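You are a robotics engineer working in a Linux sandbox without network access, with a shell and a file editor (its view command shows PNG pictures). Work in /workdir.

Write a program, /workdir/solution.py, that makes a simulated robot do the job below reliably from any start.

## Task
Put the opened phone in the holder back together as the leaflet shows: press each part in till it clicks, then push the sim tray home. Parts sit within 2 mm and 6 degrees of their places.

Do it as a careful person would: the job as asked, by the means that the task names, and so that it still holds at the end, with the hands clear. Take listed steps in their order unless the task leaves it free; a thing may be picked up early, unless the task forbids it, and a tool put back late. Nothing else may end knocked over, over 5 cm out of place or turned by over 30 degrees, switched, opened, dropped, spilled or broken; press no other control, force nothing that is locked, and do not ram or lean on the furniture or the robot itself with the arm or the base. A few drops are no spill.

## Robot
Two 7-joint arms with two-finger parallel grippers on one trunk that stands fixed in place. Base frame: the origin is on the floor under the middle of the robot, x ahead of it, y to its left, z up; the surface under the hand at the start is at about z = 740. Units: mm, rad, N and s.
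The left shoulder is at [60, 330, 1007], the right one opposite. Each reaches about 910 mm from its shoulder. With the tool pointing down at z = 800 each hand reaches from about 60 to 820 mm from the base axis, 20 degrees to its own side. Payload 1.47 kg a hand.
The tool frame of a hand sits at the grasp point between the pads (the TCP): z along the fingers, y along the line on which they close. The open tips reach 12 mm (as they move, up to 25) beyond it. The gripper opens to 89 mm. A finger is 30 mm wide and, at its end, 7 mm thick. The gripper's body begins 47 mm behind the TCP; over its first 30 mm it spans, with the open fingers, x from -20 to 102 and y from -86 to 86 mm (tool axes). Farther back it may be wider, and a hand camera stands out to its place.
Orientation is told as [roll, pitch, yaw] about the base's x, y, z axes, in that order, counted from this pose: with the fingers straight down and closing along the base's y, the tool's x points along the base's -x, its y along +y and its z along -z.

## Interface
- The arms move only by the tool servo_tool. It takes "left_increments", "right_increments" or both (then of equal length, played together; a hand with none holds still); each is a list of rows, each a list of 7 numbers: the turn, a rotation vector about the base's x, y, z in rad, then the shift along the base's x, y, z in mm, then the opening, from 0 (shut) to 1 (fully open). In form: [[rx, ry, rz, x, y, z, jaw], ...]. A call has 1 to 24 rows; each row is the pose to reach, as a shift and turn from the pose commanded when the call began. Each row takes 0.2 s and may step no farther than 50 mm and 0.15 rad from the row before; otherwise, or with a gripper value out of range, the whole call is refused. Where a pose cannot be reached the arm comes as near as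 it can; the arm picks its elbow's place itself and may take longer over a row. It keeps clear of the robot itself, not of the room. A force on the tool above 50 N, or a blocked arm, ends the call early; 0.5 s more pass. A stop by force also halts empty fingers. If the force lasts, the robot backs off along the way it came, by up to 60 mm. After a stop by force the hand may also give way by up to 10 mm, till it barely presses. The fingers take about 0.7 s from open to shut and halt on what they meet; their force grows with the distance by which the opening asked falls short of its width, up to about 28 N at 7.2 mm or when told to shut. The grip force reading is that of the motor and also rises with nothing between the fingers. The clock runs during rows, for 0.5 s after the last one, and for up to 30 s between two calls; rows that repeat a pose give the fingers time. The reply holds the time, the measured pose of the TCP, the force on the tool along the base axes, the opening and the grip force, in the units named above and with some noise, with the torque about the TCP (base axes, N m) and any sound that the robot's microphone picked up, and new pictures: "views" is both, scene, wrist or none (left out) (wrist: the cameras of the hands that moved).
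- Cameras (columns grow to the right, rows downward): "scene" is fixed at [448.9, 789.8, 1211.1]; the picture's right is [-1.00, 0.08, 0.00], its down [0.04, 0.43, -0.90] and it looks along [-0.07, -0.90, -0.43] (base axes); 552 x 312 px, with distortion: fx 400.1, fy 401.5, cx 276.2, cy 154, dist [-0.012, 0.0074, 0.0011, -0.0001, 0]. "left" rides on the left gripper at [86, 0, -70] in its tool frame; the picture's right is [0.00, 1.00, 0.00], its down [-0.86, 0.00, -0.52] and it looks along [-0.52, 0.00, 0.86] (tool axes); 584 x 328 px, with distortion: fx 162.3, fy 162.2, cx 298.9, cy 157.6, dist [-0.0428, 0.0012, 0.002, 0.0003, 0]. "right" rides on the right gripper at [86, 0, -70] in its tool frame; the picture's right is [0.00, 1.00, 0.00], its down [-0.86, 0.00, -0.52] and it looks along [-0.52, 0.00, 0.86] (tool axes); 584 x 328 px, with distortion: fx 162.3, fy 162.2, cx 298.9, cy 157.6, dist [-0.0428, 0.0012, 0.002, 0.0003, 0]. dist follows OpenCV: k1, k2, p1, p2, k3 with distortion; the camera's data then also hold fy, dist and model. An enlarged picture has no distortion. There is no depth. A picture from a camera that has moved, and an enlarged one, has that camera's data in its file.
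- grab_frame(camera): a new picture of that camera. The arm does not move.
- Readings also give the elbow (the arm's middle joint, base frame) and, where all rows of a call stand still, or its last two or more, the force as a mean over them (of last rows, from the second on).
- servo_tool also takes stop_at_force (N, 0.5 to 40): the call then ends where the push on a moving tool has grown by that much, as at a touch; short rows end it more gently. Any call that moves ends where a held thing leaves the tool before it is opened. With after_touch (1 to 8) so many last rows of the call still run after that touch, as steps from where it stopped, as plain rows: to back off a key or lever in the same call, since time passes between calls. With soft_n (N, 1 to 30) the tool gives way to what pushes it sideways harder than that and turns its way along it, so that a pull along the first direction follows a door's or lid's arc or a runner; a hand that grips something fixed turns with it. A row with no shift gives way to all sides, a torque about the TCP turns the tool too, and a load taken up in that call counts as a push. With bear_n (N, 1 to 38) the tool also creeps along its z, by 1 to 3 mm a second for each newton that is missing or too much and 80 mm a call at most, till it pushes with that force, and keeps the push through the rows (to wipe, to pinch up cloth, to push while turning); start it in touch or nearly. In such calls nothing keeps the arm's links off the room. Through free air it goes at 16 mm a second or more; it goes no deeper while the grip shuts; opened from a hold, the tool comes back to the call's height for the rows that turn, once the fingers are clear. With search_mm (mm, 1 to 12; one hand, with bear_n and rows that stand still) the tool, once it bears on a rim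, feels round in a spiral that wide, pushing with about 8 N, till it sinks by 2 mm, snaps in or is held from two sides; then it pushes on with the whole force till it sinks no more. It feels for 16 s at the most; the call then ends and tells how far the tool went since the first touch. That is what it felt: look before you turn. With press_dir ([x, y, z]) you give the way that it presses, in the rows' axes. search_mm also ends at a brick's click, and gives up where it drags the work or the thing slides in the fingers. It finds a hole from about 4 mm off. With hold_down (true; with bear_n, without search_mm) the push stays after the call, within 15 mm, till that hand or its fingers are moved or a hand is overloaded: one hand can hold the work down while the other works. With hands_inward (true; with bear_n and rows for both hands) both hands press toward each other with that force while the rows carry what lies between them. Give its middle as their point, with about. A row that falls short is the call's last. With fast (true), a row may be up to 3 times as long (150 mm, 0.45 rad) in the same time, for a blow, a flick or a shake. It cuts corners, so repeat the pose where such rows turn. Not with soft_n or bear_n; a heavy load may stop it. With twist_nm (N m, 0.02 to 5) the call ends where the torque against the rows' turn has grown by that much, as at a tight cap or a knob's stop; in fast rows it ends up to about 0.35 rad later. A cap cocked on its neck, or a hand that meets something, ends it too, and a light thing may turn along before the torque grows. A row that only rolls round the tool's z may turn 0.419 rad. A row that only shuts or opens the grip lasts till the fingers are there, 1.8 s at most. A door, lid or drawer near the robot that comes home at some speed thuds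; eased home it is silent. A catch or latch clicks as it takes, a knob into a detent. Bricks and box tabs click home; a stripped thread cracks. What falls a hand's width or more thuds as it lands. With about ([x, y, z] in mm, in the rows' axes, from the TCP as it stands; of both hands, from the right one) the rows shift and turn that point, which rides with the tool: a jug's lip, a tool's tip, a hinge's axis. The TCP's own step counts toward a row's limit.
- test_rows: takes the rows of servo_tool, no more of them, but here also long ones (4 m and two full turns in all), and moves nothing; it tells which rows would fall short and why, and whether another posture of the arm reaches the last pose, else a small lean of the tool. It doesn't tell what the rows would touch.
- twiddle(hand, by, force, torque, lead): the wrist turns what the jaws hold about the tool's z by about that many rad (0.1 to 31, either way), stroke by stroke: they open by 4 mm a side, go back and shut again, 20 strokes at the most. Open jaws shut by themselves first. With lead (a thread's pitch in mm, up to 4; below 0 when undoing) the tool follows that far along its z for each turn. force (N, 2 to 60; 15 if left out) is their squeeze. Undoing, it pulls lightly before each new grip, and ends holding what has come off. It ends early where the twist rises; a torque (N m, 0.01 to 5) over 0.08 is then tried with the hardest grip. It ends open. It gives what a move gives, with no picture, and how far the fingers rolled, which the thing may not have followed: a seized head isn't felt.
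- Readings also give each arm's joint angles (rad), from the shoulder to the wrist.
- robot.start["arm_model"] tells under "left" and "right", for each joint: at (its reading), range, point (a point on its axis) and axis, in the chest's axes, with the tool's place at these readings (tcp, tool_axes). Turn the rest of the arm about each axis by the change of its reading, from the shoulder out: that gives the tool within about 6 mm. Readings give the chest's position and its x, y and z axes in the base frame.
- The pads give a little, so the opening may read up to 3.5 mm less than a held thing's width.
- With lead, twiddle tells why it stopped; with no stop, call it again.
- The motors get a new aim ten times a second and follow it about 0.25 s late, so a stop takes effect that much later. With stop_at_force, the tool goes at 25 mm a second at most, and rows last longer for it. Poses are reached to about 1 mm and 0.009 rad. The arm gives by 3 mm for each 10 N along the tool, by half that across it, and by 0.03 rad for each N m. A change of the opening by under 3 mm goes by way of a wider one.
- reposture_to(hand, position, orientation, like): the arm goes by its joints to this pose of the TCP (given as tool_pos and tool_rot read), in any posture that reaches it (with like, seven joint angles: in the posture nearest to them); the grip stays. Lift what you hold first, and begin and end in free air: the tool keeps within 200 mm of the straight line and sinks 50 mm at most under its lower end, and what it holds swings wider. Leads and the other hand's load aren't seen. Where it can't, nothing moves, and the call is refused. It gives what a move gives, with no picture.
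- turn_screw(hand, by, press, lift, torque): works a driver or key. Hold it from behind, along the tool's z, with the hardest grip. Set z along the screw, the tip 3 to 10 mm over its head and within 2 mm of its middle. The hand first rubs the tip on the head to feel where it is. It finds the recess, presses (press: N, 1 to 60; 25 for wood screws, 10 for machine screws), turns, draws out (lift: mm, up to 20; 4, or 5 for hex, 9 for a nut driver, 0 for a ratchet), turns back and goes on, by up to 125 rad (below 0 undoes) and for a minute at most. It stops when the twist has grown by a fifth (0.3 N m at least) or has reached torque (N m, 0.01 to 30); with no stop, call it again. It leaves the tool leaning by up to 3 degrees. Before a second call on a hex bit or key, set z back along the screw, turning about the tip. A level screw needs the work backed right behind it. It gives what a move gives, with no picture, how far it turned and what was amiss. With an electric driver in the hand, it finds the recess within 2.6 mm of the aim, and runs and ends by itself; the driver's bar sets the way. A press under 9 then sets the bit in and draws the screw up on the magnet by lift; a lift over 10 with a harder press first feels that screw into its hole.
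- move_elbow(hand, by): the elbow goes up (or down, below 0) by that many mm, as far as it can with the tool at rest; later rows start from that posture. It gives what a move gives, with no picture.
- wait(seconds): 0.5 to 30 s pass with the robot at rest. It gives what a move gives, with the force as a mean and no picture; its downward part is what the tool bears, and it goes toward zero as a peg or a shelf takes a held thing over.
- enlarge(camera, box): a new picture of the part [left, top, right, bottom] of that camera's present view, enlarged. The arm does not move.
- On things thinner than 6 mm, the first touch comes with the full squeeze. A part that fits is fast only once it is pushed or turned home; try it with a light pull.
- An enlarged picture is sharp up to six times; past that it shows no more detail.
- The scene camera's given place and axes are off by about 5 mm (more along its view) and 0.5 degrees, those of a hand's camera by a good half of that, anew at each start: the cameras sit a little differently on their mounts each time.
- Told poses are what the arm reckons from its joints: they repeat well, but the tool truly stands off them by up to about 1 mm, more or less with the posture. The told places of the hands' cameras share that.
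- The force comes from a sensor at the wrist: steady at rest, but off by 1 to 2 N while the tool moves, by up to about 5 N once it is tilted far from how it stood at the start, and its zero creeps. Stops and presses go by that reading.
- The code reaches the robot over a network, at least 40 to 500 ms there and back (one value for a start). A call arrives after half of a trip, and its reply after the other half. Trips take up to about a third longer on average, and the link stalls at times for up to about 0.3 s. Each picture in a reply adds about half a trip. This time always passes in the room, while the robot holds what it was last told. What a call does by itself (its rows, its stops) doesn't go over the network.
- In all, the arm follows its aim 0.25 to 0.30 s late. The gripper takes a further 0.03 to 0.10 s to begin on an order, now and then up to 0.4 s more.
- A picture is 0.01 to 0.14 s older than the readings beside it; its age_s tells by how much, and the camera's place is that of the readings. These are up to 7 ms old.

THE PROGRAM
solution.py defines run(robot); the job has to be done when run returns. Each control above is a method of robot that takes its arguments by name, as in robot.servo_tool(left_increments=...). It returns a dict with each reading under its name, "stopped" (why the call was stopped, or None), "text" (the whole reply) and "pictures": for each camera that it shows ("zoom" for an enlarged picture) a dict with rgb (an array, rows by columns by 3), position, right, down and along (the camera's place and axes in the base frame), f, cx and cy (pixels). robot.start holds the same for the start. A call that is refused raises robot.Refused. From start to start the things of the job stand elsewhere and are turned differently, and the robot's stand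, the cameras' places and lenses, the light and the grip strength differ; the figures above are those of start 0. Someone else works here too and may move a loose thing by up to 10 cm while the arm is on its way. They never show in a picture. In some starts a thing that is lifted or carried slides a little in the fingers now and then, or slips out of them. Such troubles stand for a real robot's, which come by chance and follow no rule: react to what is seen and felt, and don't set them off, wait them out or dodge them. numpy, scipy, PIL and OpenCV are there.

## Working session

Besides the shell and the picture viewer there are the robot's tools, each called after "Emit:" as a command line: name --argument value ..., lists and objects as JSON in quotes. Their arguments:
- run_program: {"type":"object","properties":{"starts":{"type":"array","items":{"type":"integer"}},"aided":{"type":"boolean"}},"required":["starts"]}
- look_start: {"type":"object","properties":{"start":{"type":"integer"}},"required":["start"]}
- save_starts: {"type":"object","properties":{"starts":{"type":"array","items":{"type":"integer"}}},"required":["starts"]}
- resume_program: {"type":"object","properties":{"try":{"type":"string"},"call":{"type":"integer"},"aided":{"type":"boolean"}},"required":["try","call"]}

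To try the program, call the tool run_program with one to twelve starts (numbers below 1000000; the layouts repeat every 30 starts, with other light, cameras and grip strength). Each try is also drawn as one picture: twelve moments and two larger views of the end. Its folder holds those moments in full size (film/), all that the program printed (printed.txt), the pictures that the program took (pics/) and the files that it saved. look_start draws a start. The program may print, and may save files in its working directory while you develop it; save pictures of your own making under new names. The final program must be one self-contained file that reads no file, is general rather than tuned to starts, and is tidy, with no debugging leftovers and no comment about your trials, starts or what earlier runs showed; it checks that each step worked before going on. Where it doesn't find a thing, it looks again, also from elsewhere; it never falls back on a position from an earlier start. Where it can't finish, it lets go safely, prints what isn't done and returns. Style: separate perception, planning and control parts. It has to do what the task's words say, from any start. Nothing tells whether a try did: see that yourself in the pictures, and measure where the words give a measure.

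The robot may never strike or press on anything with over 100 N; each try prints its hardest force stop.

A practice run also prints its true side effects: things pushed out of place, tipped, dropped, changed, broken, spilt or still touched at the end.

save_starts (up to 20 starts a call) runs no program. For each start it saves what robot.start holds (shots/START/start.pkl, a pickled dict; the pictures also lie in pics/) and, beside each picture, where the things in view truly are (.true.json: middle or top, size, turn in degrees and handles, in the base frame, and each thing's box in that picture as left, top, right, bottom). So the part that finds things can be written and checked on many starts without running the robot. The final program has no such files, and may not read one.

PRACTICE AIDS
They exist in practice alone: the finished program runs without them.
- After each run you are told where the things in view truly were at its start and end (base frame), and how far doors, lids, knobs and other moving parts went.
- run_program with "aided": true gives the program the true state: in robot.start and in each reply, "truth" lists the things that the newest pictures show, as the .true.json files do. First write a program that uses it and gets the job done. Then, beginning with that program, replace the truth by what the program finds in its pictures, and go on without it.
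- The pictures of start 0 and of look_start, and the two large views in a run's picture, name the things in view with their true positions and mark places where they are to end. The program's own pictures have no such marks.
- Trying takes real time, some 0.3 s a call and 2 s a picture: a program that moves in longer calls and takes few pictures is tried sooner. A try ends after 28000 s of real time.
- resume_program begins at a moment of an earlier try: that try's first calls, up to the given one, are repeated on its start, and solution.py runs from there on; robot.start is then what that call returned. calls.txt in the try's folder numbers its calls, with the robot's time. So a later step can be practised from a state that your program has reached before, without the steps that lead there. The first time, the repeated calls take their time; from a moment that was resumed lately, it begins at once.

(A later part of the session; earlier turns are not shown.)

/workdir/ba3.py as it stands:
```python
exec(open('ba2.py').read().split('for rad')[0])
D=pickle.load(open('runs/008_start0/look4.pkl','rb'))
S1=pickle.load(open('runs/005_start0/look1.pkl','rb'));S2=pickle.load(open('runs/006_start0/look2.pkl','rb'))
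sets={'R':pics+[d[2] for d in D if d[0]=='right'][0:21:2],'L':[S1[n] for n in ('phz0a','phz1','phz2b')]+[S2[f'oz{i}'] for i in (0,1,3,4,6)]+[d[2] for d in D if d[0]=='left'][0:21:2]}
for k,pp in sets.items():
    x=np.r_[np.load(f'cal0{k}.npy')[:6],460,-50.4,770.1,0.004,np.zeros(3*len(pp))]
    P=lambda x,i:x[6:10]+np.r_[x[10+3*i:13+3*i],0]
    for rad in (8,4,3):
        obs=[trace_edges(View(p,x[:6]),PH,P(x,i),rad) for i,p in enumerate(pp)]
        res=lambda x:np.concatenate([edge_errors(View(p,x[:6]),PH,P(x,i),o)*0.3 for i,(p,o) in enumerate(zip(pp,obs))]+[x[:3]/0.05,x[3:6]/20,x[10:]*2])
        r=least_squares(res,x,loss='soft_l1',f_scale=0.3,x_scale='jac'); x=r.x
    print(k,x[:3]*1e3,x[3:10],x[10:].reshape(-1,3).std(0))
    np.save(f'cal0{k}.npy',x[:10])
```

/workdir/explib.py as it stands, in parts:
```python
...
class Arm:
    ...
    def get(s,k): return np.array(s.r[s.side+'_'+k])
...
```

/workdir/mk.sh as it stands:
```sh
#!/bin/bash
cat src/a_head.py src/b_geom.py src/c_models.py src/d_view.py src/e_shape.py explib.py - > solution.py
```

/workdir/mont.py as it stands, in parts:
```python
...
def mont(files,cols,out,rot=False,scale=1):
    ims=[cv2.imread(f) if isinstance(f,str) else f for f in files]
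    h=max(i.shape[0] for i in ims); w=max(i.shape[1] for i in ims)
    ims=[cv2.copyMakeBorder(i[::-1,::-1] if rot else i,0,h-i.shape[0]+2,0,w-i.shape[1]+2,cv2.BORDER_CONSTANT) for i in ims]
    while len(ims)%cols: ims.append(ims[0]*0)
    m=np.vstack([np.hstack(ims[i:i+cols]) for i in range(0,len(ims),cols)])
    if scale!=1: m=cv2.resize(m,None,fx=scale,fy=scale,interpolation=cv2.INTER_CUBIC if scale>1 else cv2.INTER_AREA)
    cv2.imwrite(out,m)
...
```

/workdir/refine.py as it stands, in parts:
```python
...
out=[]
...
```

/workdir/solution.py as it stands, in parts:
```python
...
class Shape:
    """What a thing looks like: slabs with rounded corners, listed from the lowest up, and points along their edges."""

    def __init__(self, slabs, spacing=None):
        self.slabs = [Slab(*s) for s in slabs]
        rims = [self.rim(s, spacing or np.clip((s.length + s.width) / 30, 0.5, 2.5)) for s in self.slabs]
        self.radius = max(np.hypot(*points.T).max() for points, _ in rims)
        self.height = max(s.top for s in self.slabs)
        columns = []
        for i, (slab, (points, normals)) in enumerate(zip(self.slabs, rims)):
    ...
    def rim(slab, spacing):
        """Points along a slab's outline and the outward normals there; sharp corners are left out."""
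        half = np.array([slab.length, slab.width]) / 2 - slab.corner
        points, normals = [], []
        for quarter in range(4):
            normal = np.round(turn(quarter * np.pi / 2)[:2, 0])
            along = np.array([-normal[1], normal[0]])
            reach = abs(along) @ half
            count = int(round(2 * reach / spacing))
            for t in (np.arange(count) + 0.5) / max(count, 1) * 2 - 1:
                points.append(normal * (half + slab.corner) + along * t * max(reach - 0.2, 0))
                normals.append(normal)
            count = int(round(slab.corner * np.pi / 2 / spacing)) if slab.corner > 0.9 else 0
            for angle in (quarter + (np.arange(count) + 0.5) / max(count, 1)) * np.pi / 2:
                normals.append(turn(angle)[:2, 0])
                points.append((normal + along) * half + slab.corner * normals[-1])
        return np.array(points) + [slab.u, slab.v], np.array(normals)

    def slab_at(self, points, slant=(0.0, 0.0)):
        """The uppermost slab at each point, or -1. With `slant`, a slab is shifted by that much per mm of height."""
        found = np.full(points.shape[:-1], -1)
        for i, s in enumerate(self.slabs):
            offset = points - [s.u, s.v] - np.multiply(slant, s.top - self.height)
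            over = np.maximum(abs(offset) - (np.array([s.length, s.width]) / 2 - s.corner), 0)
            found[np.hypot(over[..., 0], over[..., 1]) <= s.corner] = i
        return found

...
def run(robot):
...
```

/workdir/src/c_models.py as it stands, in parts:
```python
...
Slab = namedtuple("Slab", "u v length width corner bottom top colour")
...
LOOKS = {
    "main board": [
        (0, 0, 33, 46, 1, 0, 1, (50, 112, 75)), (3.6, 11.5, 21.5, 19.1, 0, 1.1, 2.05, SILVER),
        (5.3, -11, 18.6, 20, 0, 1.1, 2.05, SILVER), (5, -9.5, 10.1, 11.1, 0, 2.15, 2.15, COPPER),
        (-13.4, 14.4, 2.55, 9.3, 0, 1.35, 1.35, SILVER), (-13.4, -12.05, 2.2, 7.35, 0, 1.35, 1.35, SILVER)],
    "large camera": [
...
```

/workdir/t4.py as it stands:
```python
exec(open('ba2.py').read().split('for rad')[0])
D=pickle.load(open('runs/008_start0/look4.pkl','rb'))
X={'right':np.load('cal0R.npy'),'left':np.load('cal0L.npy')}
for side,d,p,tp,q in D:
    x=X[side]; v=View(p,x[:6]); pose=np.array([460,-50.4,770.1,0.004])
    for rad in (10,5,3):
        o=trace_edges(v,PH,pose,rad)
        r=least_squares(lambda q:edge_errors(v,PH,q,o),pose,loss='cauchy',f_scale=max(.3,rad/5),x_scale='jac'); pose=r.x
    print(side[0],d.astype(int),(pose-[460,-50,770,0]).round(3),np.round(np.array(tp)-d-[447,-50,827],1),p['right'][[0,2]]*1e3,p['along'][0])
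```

View /workdir/pics/a.png

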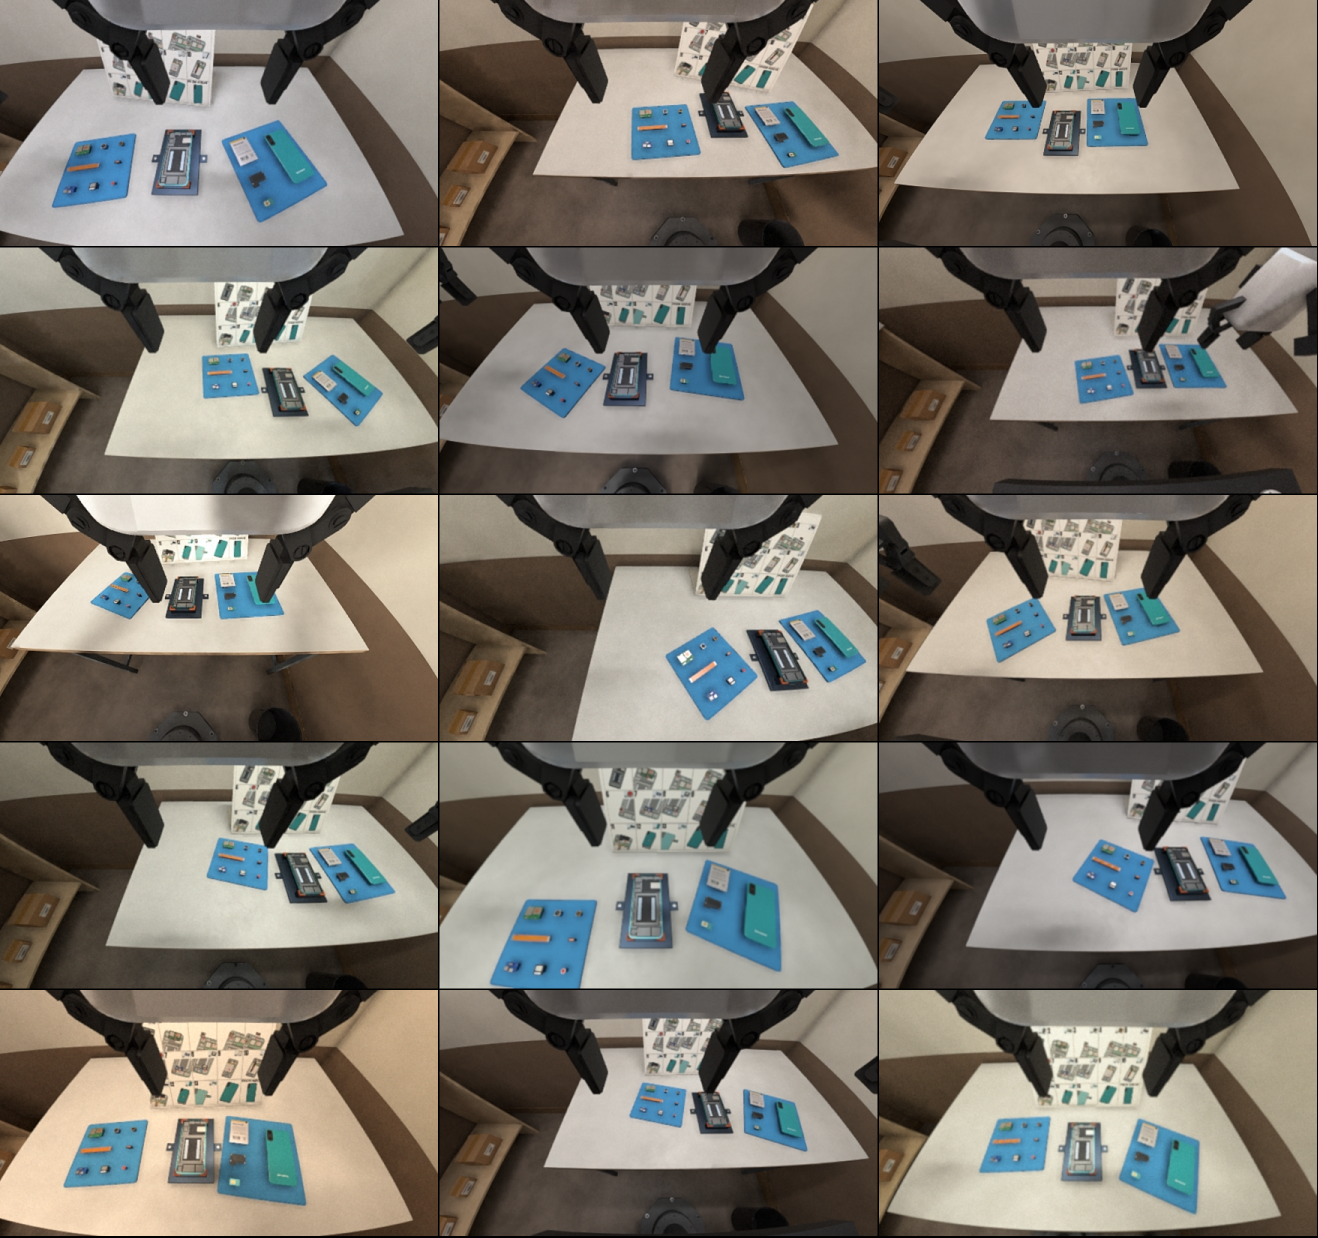

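```bash
cd /workdir && mkdir -p old && cp -r src explib.py core_dev.py mk.sh old/ && mv ba1.py ba2.py ba3.py t4.py tl.py tl2.py refine.py models0.py lib0.py vis.py prof.py cal0*.npy old/ 
cat > src/a_head.py <<'E'
"""Refit the opened phone: find each part, set it in its place, press it till it clicks, push the sim tray home.

Units are mm, rad and N. The phone, the mats and the parts each have a frame of their own: u points to the phone's top
end, v to its left and z up, from the phone's floor or from the thing's underside. A hand's frame sits at its TCP, with
z up when the fingers point down, y along their closing line, and the camera on the -x side.
"""
from collections import namedtuple

import cv2
import numpy as np
from scipy.optimize import least_squares
from scipy.spatial.transform import Rotation
E
cat > src/b_geom.py <<'E'


# ---------------------------------------------------------------------------------------------------------------------
# Geometry
# ---------------------------------------------------------------------------------------------------------------------

QUARTER = np.pi / 2


def wrap(angle, period=2 * np.pi):
    return (angle + period / 2) % period - period / 2


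def turn(yaw):
    c, s = np.cos(yaw), np.sin(yaw)
    return np.array([[c, -s, 0], [s, c, 0], [0, 0, 1]])


class Frame:
    """A rigid pose. `a * b` is the pose b, given in the frame a."""

    def __init__(self, origin, axes):
        self.origin, self.axes = np.array(origin, float), np.array(axes, float)

    def __mul__(self, inner):
        return Frame(self.place(inner.origin), self.axes @ inner.axes)

    def inverse(self):
        return Frame(-self.origin @ self.axes, self.axes.T)

    def place(self, points):
        """Points of this frame in the outer frame."""
        return np.asarray(points, float) @ self.axes.T + self.origin

    def read(self, points):
        """Points of the outer frame in this frame."""
        return (np.asarray(points, float) - self.origin) @ self.axes

    def shifted(self, shift):
        return Frame(self.origin + shift, self.axes)

    def raised(self, height):
        return self.shifted([0, 0, height])

    def nudged(self, step):
        """Shifted by step[:3] and turned by the rotation vector step[3:], both in its own axes."""
        return self * Frame(step[:3], cv2.Rodrigues(np.array(step[3:], float))[0])

    def step_to(self, other):
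        """The step by which `nudged` leads to the other pose."""
        return np.append(self.read(other.origin), Rotation.from_matrix(self.axes.T @ other.axes).as_rotvec())

    def levelled(self):
        return at(*self.origin, self.yaw)

    @property
    def yaw(self):
        return np.arctan2(self.axes[1, 0] - self.axes[0, 1], self.axes[0, 0] + self.axes[1, 1])

    @property
    def tilt(self):
        return np.arccos(np.clip(self.axes[2, 2], -1, 1))


def at(x=0.0, y=0.0, z=0.0, yaw=0.0, pitch=0.0, roll=0.0):
    return Frame([x, y, z], Rotation.from_euler("xyz", [roll, pitch, yaw]).as_matrix())
E
cat > src/d_view.py <<'E'


# ---------------------------------------------------------------------------------------------------------------------
# Perception: pictures, shapes and how to match them
# ---------------------------------------------------------------------------------------------------------------------

class View:
    """A picture and its camera, whose x is the picture's right, y its down and z the way it looks.

    `mount` is the step from the told camera to the true one, `white` the colour that a grey thing has in the picture.
    """

    def __init__(self, picture, mount=np.zeros(6), white=np.ones(3)):
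        left, _, right = np.linalg.svd(np.stack([picture[k] for k in ("right", "down", "along")], 1))
        self.told = Frame(picture["position"], left @ right)
        self.camera = self.told.nudged(mount)
        self.focal = np.array([picture["f"], picture.get("fy", picture["f"])], float)
        self.centre = np.array([picture["cx"], picture["cy"]], float)
        self.dist = picture.get("dist")
        self.image = (picture["rgb"] / white).astype(np.float32)
        self.smooth = cv2.GaussianBlur(self.image, (0, 0), 0.8)
        self.size = np.array(self.image.shape[1::-1])

    def project(self, points, camera=None):
        local = (camera or self.camera).read(points)
        depth = np.maximum(local[..., 2], 1e-3)
        x, y = local[..., 0] / depth, local[..., 1] / depth
        if self.dist is not None:
            k1, k2, p1, p2, k3 = self.dist
            r2 = np.minimum(x * x + y * y, 6.0)
            radial = 1 + r2 * (k1 + r2 * (k2 + r2 * k3))
            x, y = (x * radial + 2 * p1 * x * y + p2 * (r2 + 2 * x * x),
                    y * radial + 2 * p2 * x * y + p1 * (r2 + 2 * y * y))
        return np.stack([x, y], -1) * self.focal + self.centre

    def inside(self, pixels, margin=0):
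        return np.all((pixels >= margin) & (pixels <= self.size - 1 - margin), axis=-1)

    def sample(self, pixels, image=None):
        """The colours at a two-dimensional array of pixels."""
        pixels = np.clip(pixels, -10, self.size + 10).astype(np.float32)
        return cv2.remap(self.smooth if image is None else image, pixels[..., 0], pixels[..., 1], cv2.INTER_CUBIC,
                         borderMode=cv2.BORDER_REPLICATE)

    def scale(self, point):
        """Pixels per mm at that point."""
        return self.focal[0] / max(self.camera.read(point)[2], 1.0)

    def plan(self, plane, count, cell):
        """The picture laid flat on a frame's xy plane, `count` cells to each side, and which of the cells it shows."""
        x, y = np.meshgrid(*[np.arange(-count, count + 1) * cell] * 2)
        pixels = self.project(plane.place(np.stack([x, y, 0 * x], -1)))
        image = cv2.GaussianBlur(self.image, (0, 0), max(0.35 * cell * self.scale(plane.origin), 0.3))
        return self.sample(pixels, image), self.inside(pixels)

    def slide(self, pose, z):
        """The pose moved along the line of sight to the height z."""
        ray = pose.origin - self.camera.origin
        return pose.shifted(ray * (z - pose.origin[2]) / ray[2])
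E
cat > src/e_shape.py <<'E'


def tint(colours):
    """Colours without their brightness; dark ones count as nearly grey."""
    colours = np.asarray(colours, float)
    return (colours + 12) / (colours.sum(-1, keepdims=True) + 36)


class Shape:
    """What a thing looks like: slabs with rounded corners, listed from the lowest up, and points along their edges."""

    def __init__(self, slabs):
        self.slabs = [Slab(*s) for s in slabs]
        self.height = max(s.top for s in self.slabs)
        colours = np.array([s.colour for s in self.slabs], float)
        tables = []
        for i, slab in enumerate(self.slabs):
            points, normals = self.rim(slab, np.clip((slab.length + slab.width) / 30, 0.5, 2.5))
            inner, outer = self.slab_at(points - 0.2 * normals), self.slab_at(points + 0.2 * normals)
            contrast = (colours[outer] - colours[i]) * (outer >= 0)[:, None]
            keep = (inner == i) & (outer < i) & ((outer < 0) | contrast.any(1))
            heights = np.tile([slab.bottom, slab.top], (len(points), 1))
            tables.append(np.column_stack([points, normals, heights, contrast])[keep])
        self.points, self.normals, self.heights, contrast = np.split(np.vstack(tables), [2, 4, 6], axis=1)
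        self.contrast = contrast / np.maximum(np.linalg.norm(contrast, axis=1, keepdims=True), 1)
        self.radius = np.hypot(*self.points.T).max()
        spots = np.mgrid[-1:1:31j, -1:1:31j].reshape(2, -1).T * (abs(self.points).max(0) - 0.5)
        owner = self.slab_at(spots)
        self.spots = np.column_stack([spots, [self.slabs[i].top for i in owner]])[owner >= 0]
        self.tints = tint(colours[owner[owner >= 0]])

    @staticmethod
    def rim(slab, spacing):
        """Points along a slab's outline and the outward normals there; sharp corners are left out."""
        half = np.array([slab.length, slab.width]) / 2 - slab.corner
        points, normals = [], []
        for quarter in range(4):
            normal = np.round(turn(quarter * QUARTER)[:2, 0])
            along = np.array([-normal[1], normal[0]])
            reach = abs(along) @ half
            count = int(round(2 * reach / spacing))
            for t in (np.arange(count) + 0.5) / max(count, 1) * 2 - 1:
                points.append(normal * (half + slab.corner) + along * t * max(reach - 0.2, 0))
                normals.append(normal)
            count = int(round(slab.corner * QUARTER / spacing)) if slab.corner > 0.9 else 0
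            for angle in (quarter + (np.arange(count) + 0.5) / max(count, 1)) * QUARTER:
                normals.append(turn(angle)[:2, 0])
                points.append((normal + along) * half + slab.corner * normals[-1])
        return np.array(points) + [slab.u, slab.v], np.array(normals)

    def slab_at(self, points):
        """The uppermost slab at each point, or -1."""
        found = np.full(points.shape[:-1], -1)
        for i, s in enumerate(self.slabs):
            over = np.maximum(abs(points - [s.u, s.v]) - (np.array([s.length, s.width]) / 2 - s.corner), 0)
            found[np.hypot(over[..., 0], over[..., 1]) <= s.corner] = i
        return found

    def edges(self, eye):
        """The edge points as seen from a point of the shape's frame: a slab's foot toward the eye, else its top."""
        facing = ((eye[:2] - self.points) * self.normals).sum(1) > 0
        return np.column_stack([self.points, np.where(facing, *self.heights.T)])


class Trace:
    """The edges of a picture that lie within `reach` pixels of where a shape at a pose has its own."""

    def __init__(self, view, shape, pose, reach):
        points = shape.edges(pose.read(view.camera.origin))
        normals = np.column_stack([shape.normals, np.zeros(len(points))])
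        pixels = view.project(pose.place(points))
        along = view.project(pose.place(points + 0.1 * np.cross([0, 0, 1], normals))) - pixels
        along /= np.maximum(np.linalg.norm(along, axis=1, keepdims=True), 1e-9)
        across = np.stack([-along[:, 1], along[:, 0]], 1)
        across *= np.sign(((view.project(pose.place(points + 0.1 * normals)) - pixels) * across).sum(1, keepdims=True))
        steps = np.arange(-reach - 1, reach + 1.01, 0.5)
        lines = pixels[:, None] + steps[:, None] * across[:, None]
        profile = np.mean([view.sample(lines + side * along[:, None]) for side in (-1.2, 0, 1.2)], axis=0)
        change, steps = profile[:, 2:] - profile[:, :-2], steps[1:-1]
        strength = np.where(shape.contrast.any(1)[:, None], (change * shape.contrast[:, None]).sum(2),
                            np.linalg.norm(change, axis=2))
        middle = strength[:, 1:-1]
        peak = (middle >= strength[:, :-2]) & (middle > strength[:, 2:]) & (middle > 3)
        merit = np.sqrt(abs(middle)) * peak * np.exp(-0.5 * (steps[1:-1] / reach) ** 2)
        rows, best = np.arange(len(pixels)), merit.argmax(1) + 1
        before, top, after = (strength[rows, best + k] for k in (-1, 0, 1))
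        offset = steps[best] + np.clip((before - after) / np.minimum(before - 2 * top + after, -1e-6), -2, 2) / 4
        shown = view.inside(pixels, 3)
        found = shown & peak.any(1)
        self.view, self.points, self.across = view, points[found], across[found]
        self.pixels = (pixels + offset[:, None] * across)[found]
        self.expected = max(shown.sum(), len(points) / 3)

    def errors(self, pose, camera=None):
        return ((self.view.project(pose.place(self.points), camera) - self.pixels) * self.across).sum(1)


Match = namedtuple("Match", "pose score colour")


def fit(view, shape, start, prior, freedom):
    """Lay the shape's edges on the picture's, from the pose `start`.

    The pose is held to `prior` by the six spreads in `freedom`. The match tells the shares of edges and of colours
    that agree.
    """
    step, freedom = prior.step_to(start), np.array(freedom, float)
    for reach in (8, 5, 3, 3):
        trace = Trace(view, shape, prior.nudged(step), reach)
        for _ in range(3):
            errors = trace.errors(prior.nudged(step))
            slopes = np.stack([trace.errors(prior.nudged(step + d)) - errors for d in np.eye(6) * 1e-4], 1) * 1e4
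            weights = 150 / trace.expected / (1 + (errors / (reach / 5)) ** 2)
            step -= np.linalg.solve(slopes.T * weights @ slopes + np.diag(freedom ** -2),
                                    slopes.T * weights @ errors + step / freedom ** 2)
    pose = prior.nudged(step)
    pixels = view.project(pose.place(shape.spots))
    alike = np.linalg.norm(tint(view.sample(pixels[None])[0]) - shape.tints, axis=1) < 0.1
    shown = view.inside(pixels)
    return Match(pose, (abs(trace.errors(pose)) < 1).sum() / trace.expected, alike[shown].sum() / max(shown.sum(), 1))


def search(view, shape, guess, radius, swing, count):
    """The likeliest poses of the shape within `radius` and `swing` of the guess, by how the edges run."""
    cell = max(shape.radius / 32, radius / 300, 0.3, 0.7 / view.scale(guess.origin))
    half, span = int(shape.radius / cell + 5 / cell) + 2, int(radius / cell) + 1
    level = shape.heights.mean()
    image, shown = view.plan(guess * at(z=level), span + half, cell)
    image = np.sqrt(np.maximum(image, 0))
    dx, dy = (cv2.Sobel(image, cv2.CV_32F, *order) / 8 for order in ((1, 0), (0, 1)))
    xx, xy, yy = (dx * dx).sum(2), (dx * dy).sum(2), (dy * dy).sum(2)
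    grain = np.stack([xx - yy, 2 * xy], -1) * (shown / (xx + yy + 0.1))[..., None].astype(np.float32)
    yaws = np.linspace(-swing, swing, 2 * int(np.ceil(swing * shape.radius / cell / 2.2)) + 1)
    scores = []
    for yaw in yaws:
        eye = (guess * at(yaw=yaw)).read(view.camera.origin)
        points = shape.edges(eye)
        points += (points - eye) * ((level - points[:, 2]) / (points[:, 2] - eye[2]))[:, None]
        column, row = np.clip(np.round((points @ turn(yaw).T)[:, :2] / cell).astype(int), -half, half).T + half
        angle = 2 * (np.arctan2(shape.normals[:, 1], shape.normals[:, 0]) + yaw)
        pattern = np.zeros((2 * half + 1, 2 * half + 1, 2), np.float32)
        np.add.at(pattern, (row, column), np.stack([np.cos(angle), np.sin(angle)], 1))
        scores.append(cv2.matchTemplate(grain, cv2.GaussianBlur(pattern, (0, 0), 0.7), cv2.TM_CCORR))
    scores, poses = np.array(scores), []
    for _ in range(count):
        index, row, column = np.unravel_index(scores.argmax(), scores.shape)
        poses.append(guess * at((column - span) * cell, (row - span) * cell, 0, yaws[index]))
        scores[abs(wrap(yaws - yaws[index])) < 0.5, max(row - 4, 0):row + 5, max(column - 4, 0):column + 5] = -np.inf
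    return poses
E
cat > core_dev.py <<'E'
import os,glob,pickle,sys
_d=os.path.dirname(os.path.abspath(__file__))
for f in sorted(glob.glob(_d+'/src/[a-z]_*.py')): exec(compile(open(f).read(),f,'exec'))
np.set_printoptions(precision=2,suppress=True,linewidth=170)
MOUNT0={'left':np.array([3.051,-0.077,6.457,-2.145e-3,0.687e-3,-1.403e-3]),'right':np.array([1.776,-0.923,1.54,-1.965e-3,-0.168e-3,3.888e-3])}
PHONE0={'left':at(460.21,-49.77,770.24,0.001),'right':at(460.03,-51.04,770.3,0.0)}
def overlay(view,shape,pose,k=1,crop=None,text=None):
    im=cv2.resize(np.clip(view.image[...,::-1],0,255).astype(np.uint8),None,fx=k,fy=k,interpolation=cv2.INTER_CUBIC)
    if pose is not None:
        px=(view.project(pose.place(shape.edges(pose.read(view.camera.origin))))+0.5)*k-0.5
        for p in px:
            if abs(p).max()<1e4: cv2.circle(im,tuple(int(round(a*16)) for a in p),12,(0,0,255),-1,cv2.LINE_AA,4)
        if crop:
            c=px.mean(0); im=cv2.getRectSubPix(im,crop,(float(round(c[0])),float(round(c[1]))))
    im=im[::-1,::-1].copy()
    if text: cv2.putText(im,text,(4,16),0,0.55,(0,255,255),2)
    return im
from mont import mont
E
cat > t1.py <<'E'
from core_dev import *
import time
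S=pickle.load(open('runs/015_start0/shots.pkl','rb'))
sh=Shape(LOOKS['sim tray']); ims=[]
for n in ['sim tray pre','sim tray gripped','inhand','before','at mouth']:
    v=View(S[n],MOUNT0['right'])
    hand=v.told*Frame([0,0,0],np.array([[0,1,0],[.8556,0,.5177],[.5177,0,-.8556]])).inverse() if 0 else None
    axes=np.array([[0,1,0],[.8556,0,.5177],[.5177,0,-.8556]]).T
    hand=v.told*Frame([-86,0,70],axes).inverse()
    g=hand*at(-14,0,-25+2.3,QUARTER) if 'pre' not in n else at(342.1,-292.2,754.6,np.radians(20.9))
    t=time.time(); c=search(v,sh,g,6,0.1,2); 
    for p in c:
        m=fit(v,sh,p,g,[3,3,2,.15,.15,.05]); print(n,g.step_to(p)[[0,1,5]],g.step_to(m.pose)*[1,1,1,57.3,57.3,57.3],round(m.score,2),round(m.colour,2),round(time.time()-t,2))
        if p is c[0]: ims.append(overlay(v,sh,m.pose,2,(400,440)))
mont(ims,5,'pics/a.png',scale=0.8)
E
python3 t1.py
```

```text
sim tray pre [0. 0. 0.] [-0.06  0.26  0.57 -0.02 -0.07 -0.04] 0.98 1.0 0.02
sim tray pre [-0.    2.38  0.  ] [-0.06  2.36  0.69 -3.27 -0.34 -0.01] 0.64 0.81 0.03
sim tray gripped [0.   0.48 0.  ] [-0.02  0.78  0.14 -0.06  6.68  0.45] 0.9 1.0 0.02
sim tray gripped [ 0.    2.85 -0.05] [ 0.01  2.37 -0.13 -2.45  2.57 -0.03] 0.52 0.8 0.03
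inhand [-0.    0.48  0.  ] [-0.07  0.72  0.11 -0.34  7.35 -0.02] 0.89 1.0 0.02
inhand [0.   2.85 0.05] [ 0.01  2.35 -0.06 -2.08  3.87  0.27] 0.45 0.83 0.03
before [-0.    0.95  0.  ] [-0.07  0.8   0.09 -0.23  7.06  0.31] 0.88 1.0 0.02
before [ 0.   -1.43  0.  ] [ 0.02 -0.36 -0.39  1.5   3.57  0.66] 0.58 0.91 0.03
at mouth [0.   0.48 0.  ] [-0.02  0.95  0.2   0.28  6.89  0.34] 0.85 1.0 0.02
at mouth [ 0.    2.85 -0.05] [-0.04  2.37  0.63 -6.77  6.79 -0.18] 0.5 0.88 0.03
```

```bash
cd /workdir && python3 - <<'E'
import json,glob,numpy as np,pickle
for s in range(30):
    T={}
    for f in glob.glob(f'shots/{s}/pics/*.true.json'):
        for t in json.load(open(f))['things']: T[t['name']]=t
    st=pickle.load(open(f'shots/{s}/start.pkl','rb'))
    sh={k:np.array(st['chest position'][:2])+np.array([60,330*g]) for k,g in (('L',1),('R',-1))}
    ph=np.array(T['opened teal phone']['centre'][:2])
    d=lambda k,p:int(np.linalg.norm(np.array(p[:2])-sh[k]))
    sm=[t['centre'] for n,t in T.items() if t['centre'][1]>ph[1]+50 and 'leaflet' not in n and 'mat' not in n]
    lg=[t['centre'] for n,t in T.items() if t['centre'][1]<ph[1]-50 and 'leaflet' not in n and 'mat' not in n]
    print(s,ph,'L ear',d('L',ph+[72,-9]),'L parts',min(d('L',p) for p in sm),max(d('L',p) for p in sm),'| R ear',d('R',ph+[72,-9]),'R parts',min(d('R',p) for p in lg),max(d('R',p) for p in lg),'R small',max(d('R',p) for p in sm),st['chest position'])
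print(json.dumps(st['arm_model']['left'])[:1500])
E
```

```text
0 [460. -50.] L ear 611 L parts 314 481 | R ear 544 R parts 284 428 R small 728 [0.1, -0.0, 1006.9]
1 [ 610. -100.] L ear 761 L parts 434 597 | R ear 659 R parts 407 551 R small 738 [0.3, 0.0, 1007.0]
2 [610. -50.] L ear 733 L parts 435 595 | R ear 678 R parts 399 543 R small 777 [0.1, -0.1, 1007.0]
3 [510. -50.] L ear 651 L parts 462 588 | R ear 588 R parts 318 463 R small 779 [-0.0, 0.0, 1007.1]
4 [ 560. -100.] L ear 720 L parts 530 689 | R ear 613 R parts 478 621 R small 795 [0.1, 0.0, 1007.2]
5 [510. -50.] L ear 651 L parts 489 635 | R ear 588 R parts 460 580 R small 820 [-0.1, -0.1, 1006.8]
6 [510. -50.] L ear 651 L parts 476 636 | R ear 588 R parts 358 497 R small 796 [-0.2, -0.1, 1007.2]
7 [ 610. -100.] L ear 761 L parts 489 625 | R ear 660 R parts 443 586 R small 753 [0.0, -0.0, 1007.0]
8 [560. -50.] L ear 691 L parts 457 590 | R ear 632 R parts 488 624 R small 776 [0.1, 0.1, 1007.0]
9 [ 560. -150.] L ear 752 L parts 513 686 | R ear 597 R parts 436 581 R small 780 [-0.1, 0.0, 1007.0]
10 [560. -50.] L ear 691 L parts 412 581 | R ear 632 R parts 457 596 R small 738 [0.1, 0.2, 1007.0]
11 [560. -50.] L ear 691 L parts 497 637 | R ear 632 R parts 510 652 R small 800 [-0.1, 0.1, 1007.0]
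12 [ 660. -100.] L ear 802 L parts 591 718 | R ear 707 R parts 535 681 R small 865 [0.1, 0.1, 1007.0]
13 [610.  50.] L ear 685 L parts 443 604 | R ear 724 R parts 561 689 R small 862 [-0.0, 0.2, 1007.1]
14 [510.  50.] L ear 596 L parts 348 520 | R ear 640 R parts 447 590 R small 816 [0.1, -0.1, 1007.0]
15 [ 510. -100.] L ear 681 L parts 402 540 | R ear 566 R parts 459 577 R small 758 [0.0, -0.1, 1007.0]
16 [560. -50.] L ear 691 L parts 401 574 | R ear 632 R parts 437 583 R small 769 [-0.1, 0.1, 1007.0]
17 [510. -50.] L ear 651 L parts 456 593 | R ear 588 R parts 373 519 R small 780 [0.0, 0.0, 1006.9]
18 [ 560. -150.] L ear 752 L parts 560 705 | R ear 596 R parts 432 577 R small 765 [0.1, -0.2, 1006.9]
19 [660.   0.] L ear 752 L parts 480 650 | R ear 744 R parts 528 668 R small 829 [-0.1, 0.1, 1007.1]
20 [460. -50.] L ear 611 L parts 266 427 | R ear 544 R parts 373 485 R small 689 [0.2, -0.1, 1007.2]
21 [610.  50.] L ear 685 L parts 507 643 | R ear 724 R parts 502 648 R small 904 [0.1, -0.0, 1007.0]
22 [ 560. -150.] L ear 752 L parts 512 635 | R ear 597 R parts 455 599 R small 714 [-0.0, -0.1, 1007.1]
23 [ 610. -150.] L ear 791 L parts 457 595 | R ear 645 R parts 430 568 R small 718 [-0.0, -0.2, 1007.0]
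24 [560.  50.] L ear 640 L parts 422 559 | R ear 681 R parts 481 595 R small 887 [0.2, -0.1, 1007.0]
25 [460. -50.] L ear 611 L parts 289 438 | R ear 544 R parts 337 458 R small 685 [0.1, -0.2, 1006.9]
26 [ 560. -100.] L ear 720 L parts 525 645 | R ear 613 R parts 423 553 R small 781 [0.2, 0.0, 1007.1]
27 [660.  50.] L ear 731 L parts 561 696 | R ear 767 R parts 572 689 R small 953 [0.0, -0.1, 1007.3]
28 [ 460. -150.] L ear 679 L parts 408 578 | R ear 501 R parts 316 449 R small 670 [-0.0, 0.1, 1007.2]
29 [610. -50.] L ear 733 L parts 439 611 | R ear 678 R parts 454 600 R small 798 [-0.2, 0.2, 1007.0]
{"at": [0.63862, -0.39235, -0.25813, 2.03401, -0.09809, 1.48824, -2.73441], "range": [[-3.05433, 3.05433], [-2.02458, 2.05949], [-3.05433, 3.05433], [-0.05236, 3.15905], [-3.05433, 3.05433], [-1.65806, 3.10669], [-3.05433, 3.05433]], "point": [[60.0, 330.0, 0.0], [60.0, 330.0, 0.0], [-30.0, 396.8, 270.7], [15.7, 379.6, 290.1], [337.9, 248.8, 338.9], [337.9, 248.8, 338.9], [407.7, 218.7, 241.9]], "axis": [[0.0, 0.0, -1.0], [0.5961, 0.8029, 0.0], [0.3071, -0.2279, -0.924], [0.3869, 0.9169, -0.0976], [-0.9151, 0.3949, 0.0821], [0.3962, 0.9182, 0.0], [-0.0003, 0.0001, 1.0]], "slides": [false, false, false, false, false, false, false], "tcp": [407.8, 218.7, 92.1], "tool_axes": [[-1.0, 0.0003, -0.0003], [0.0003, 1.0, -0.0001], [0.0003, -0.0001, -1.0]]}
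```

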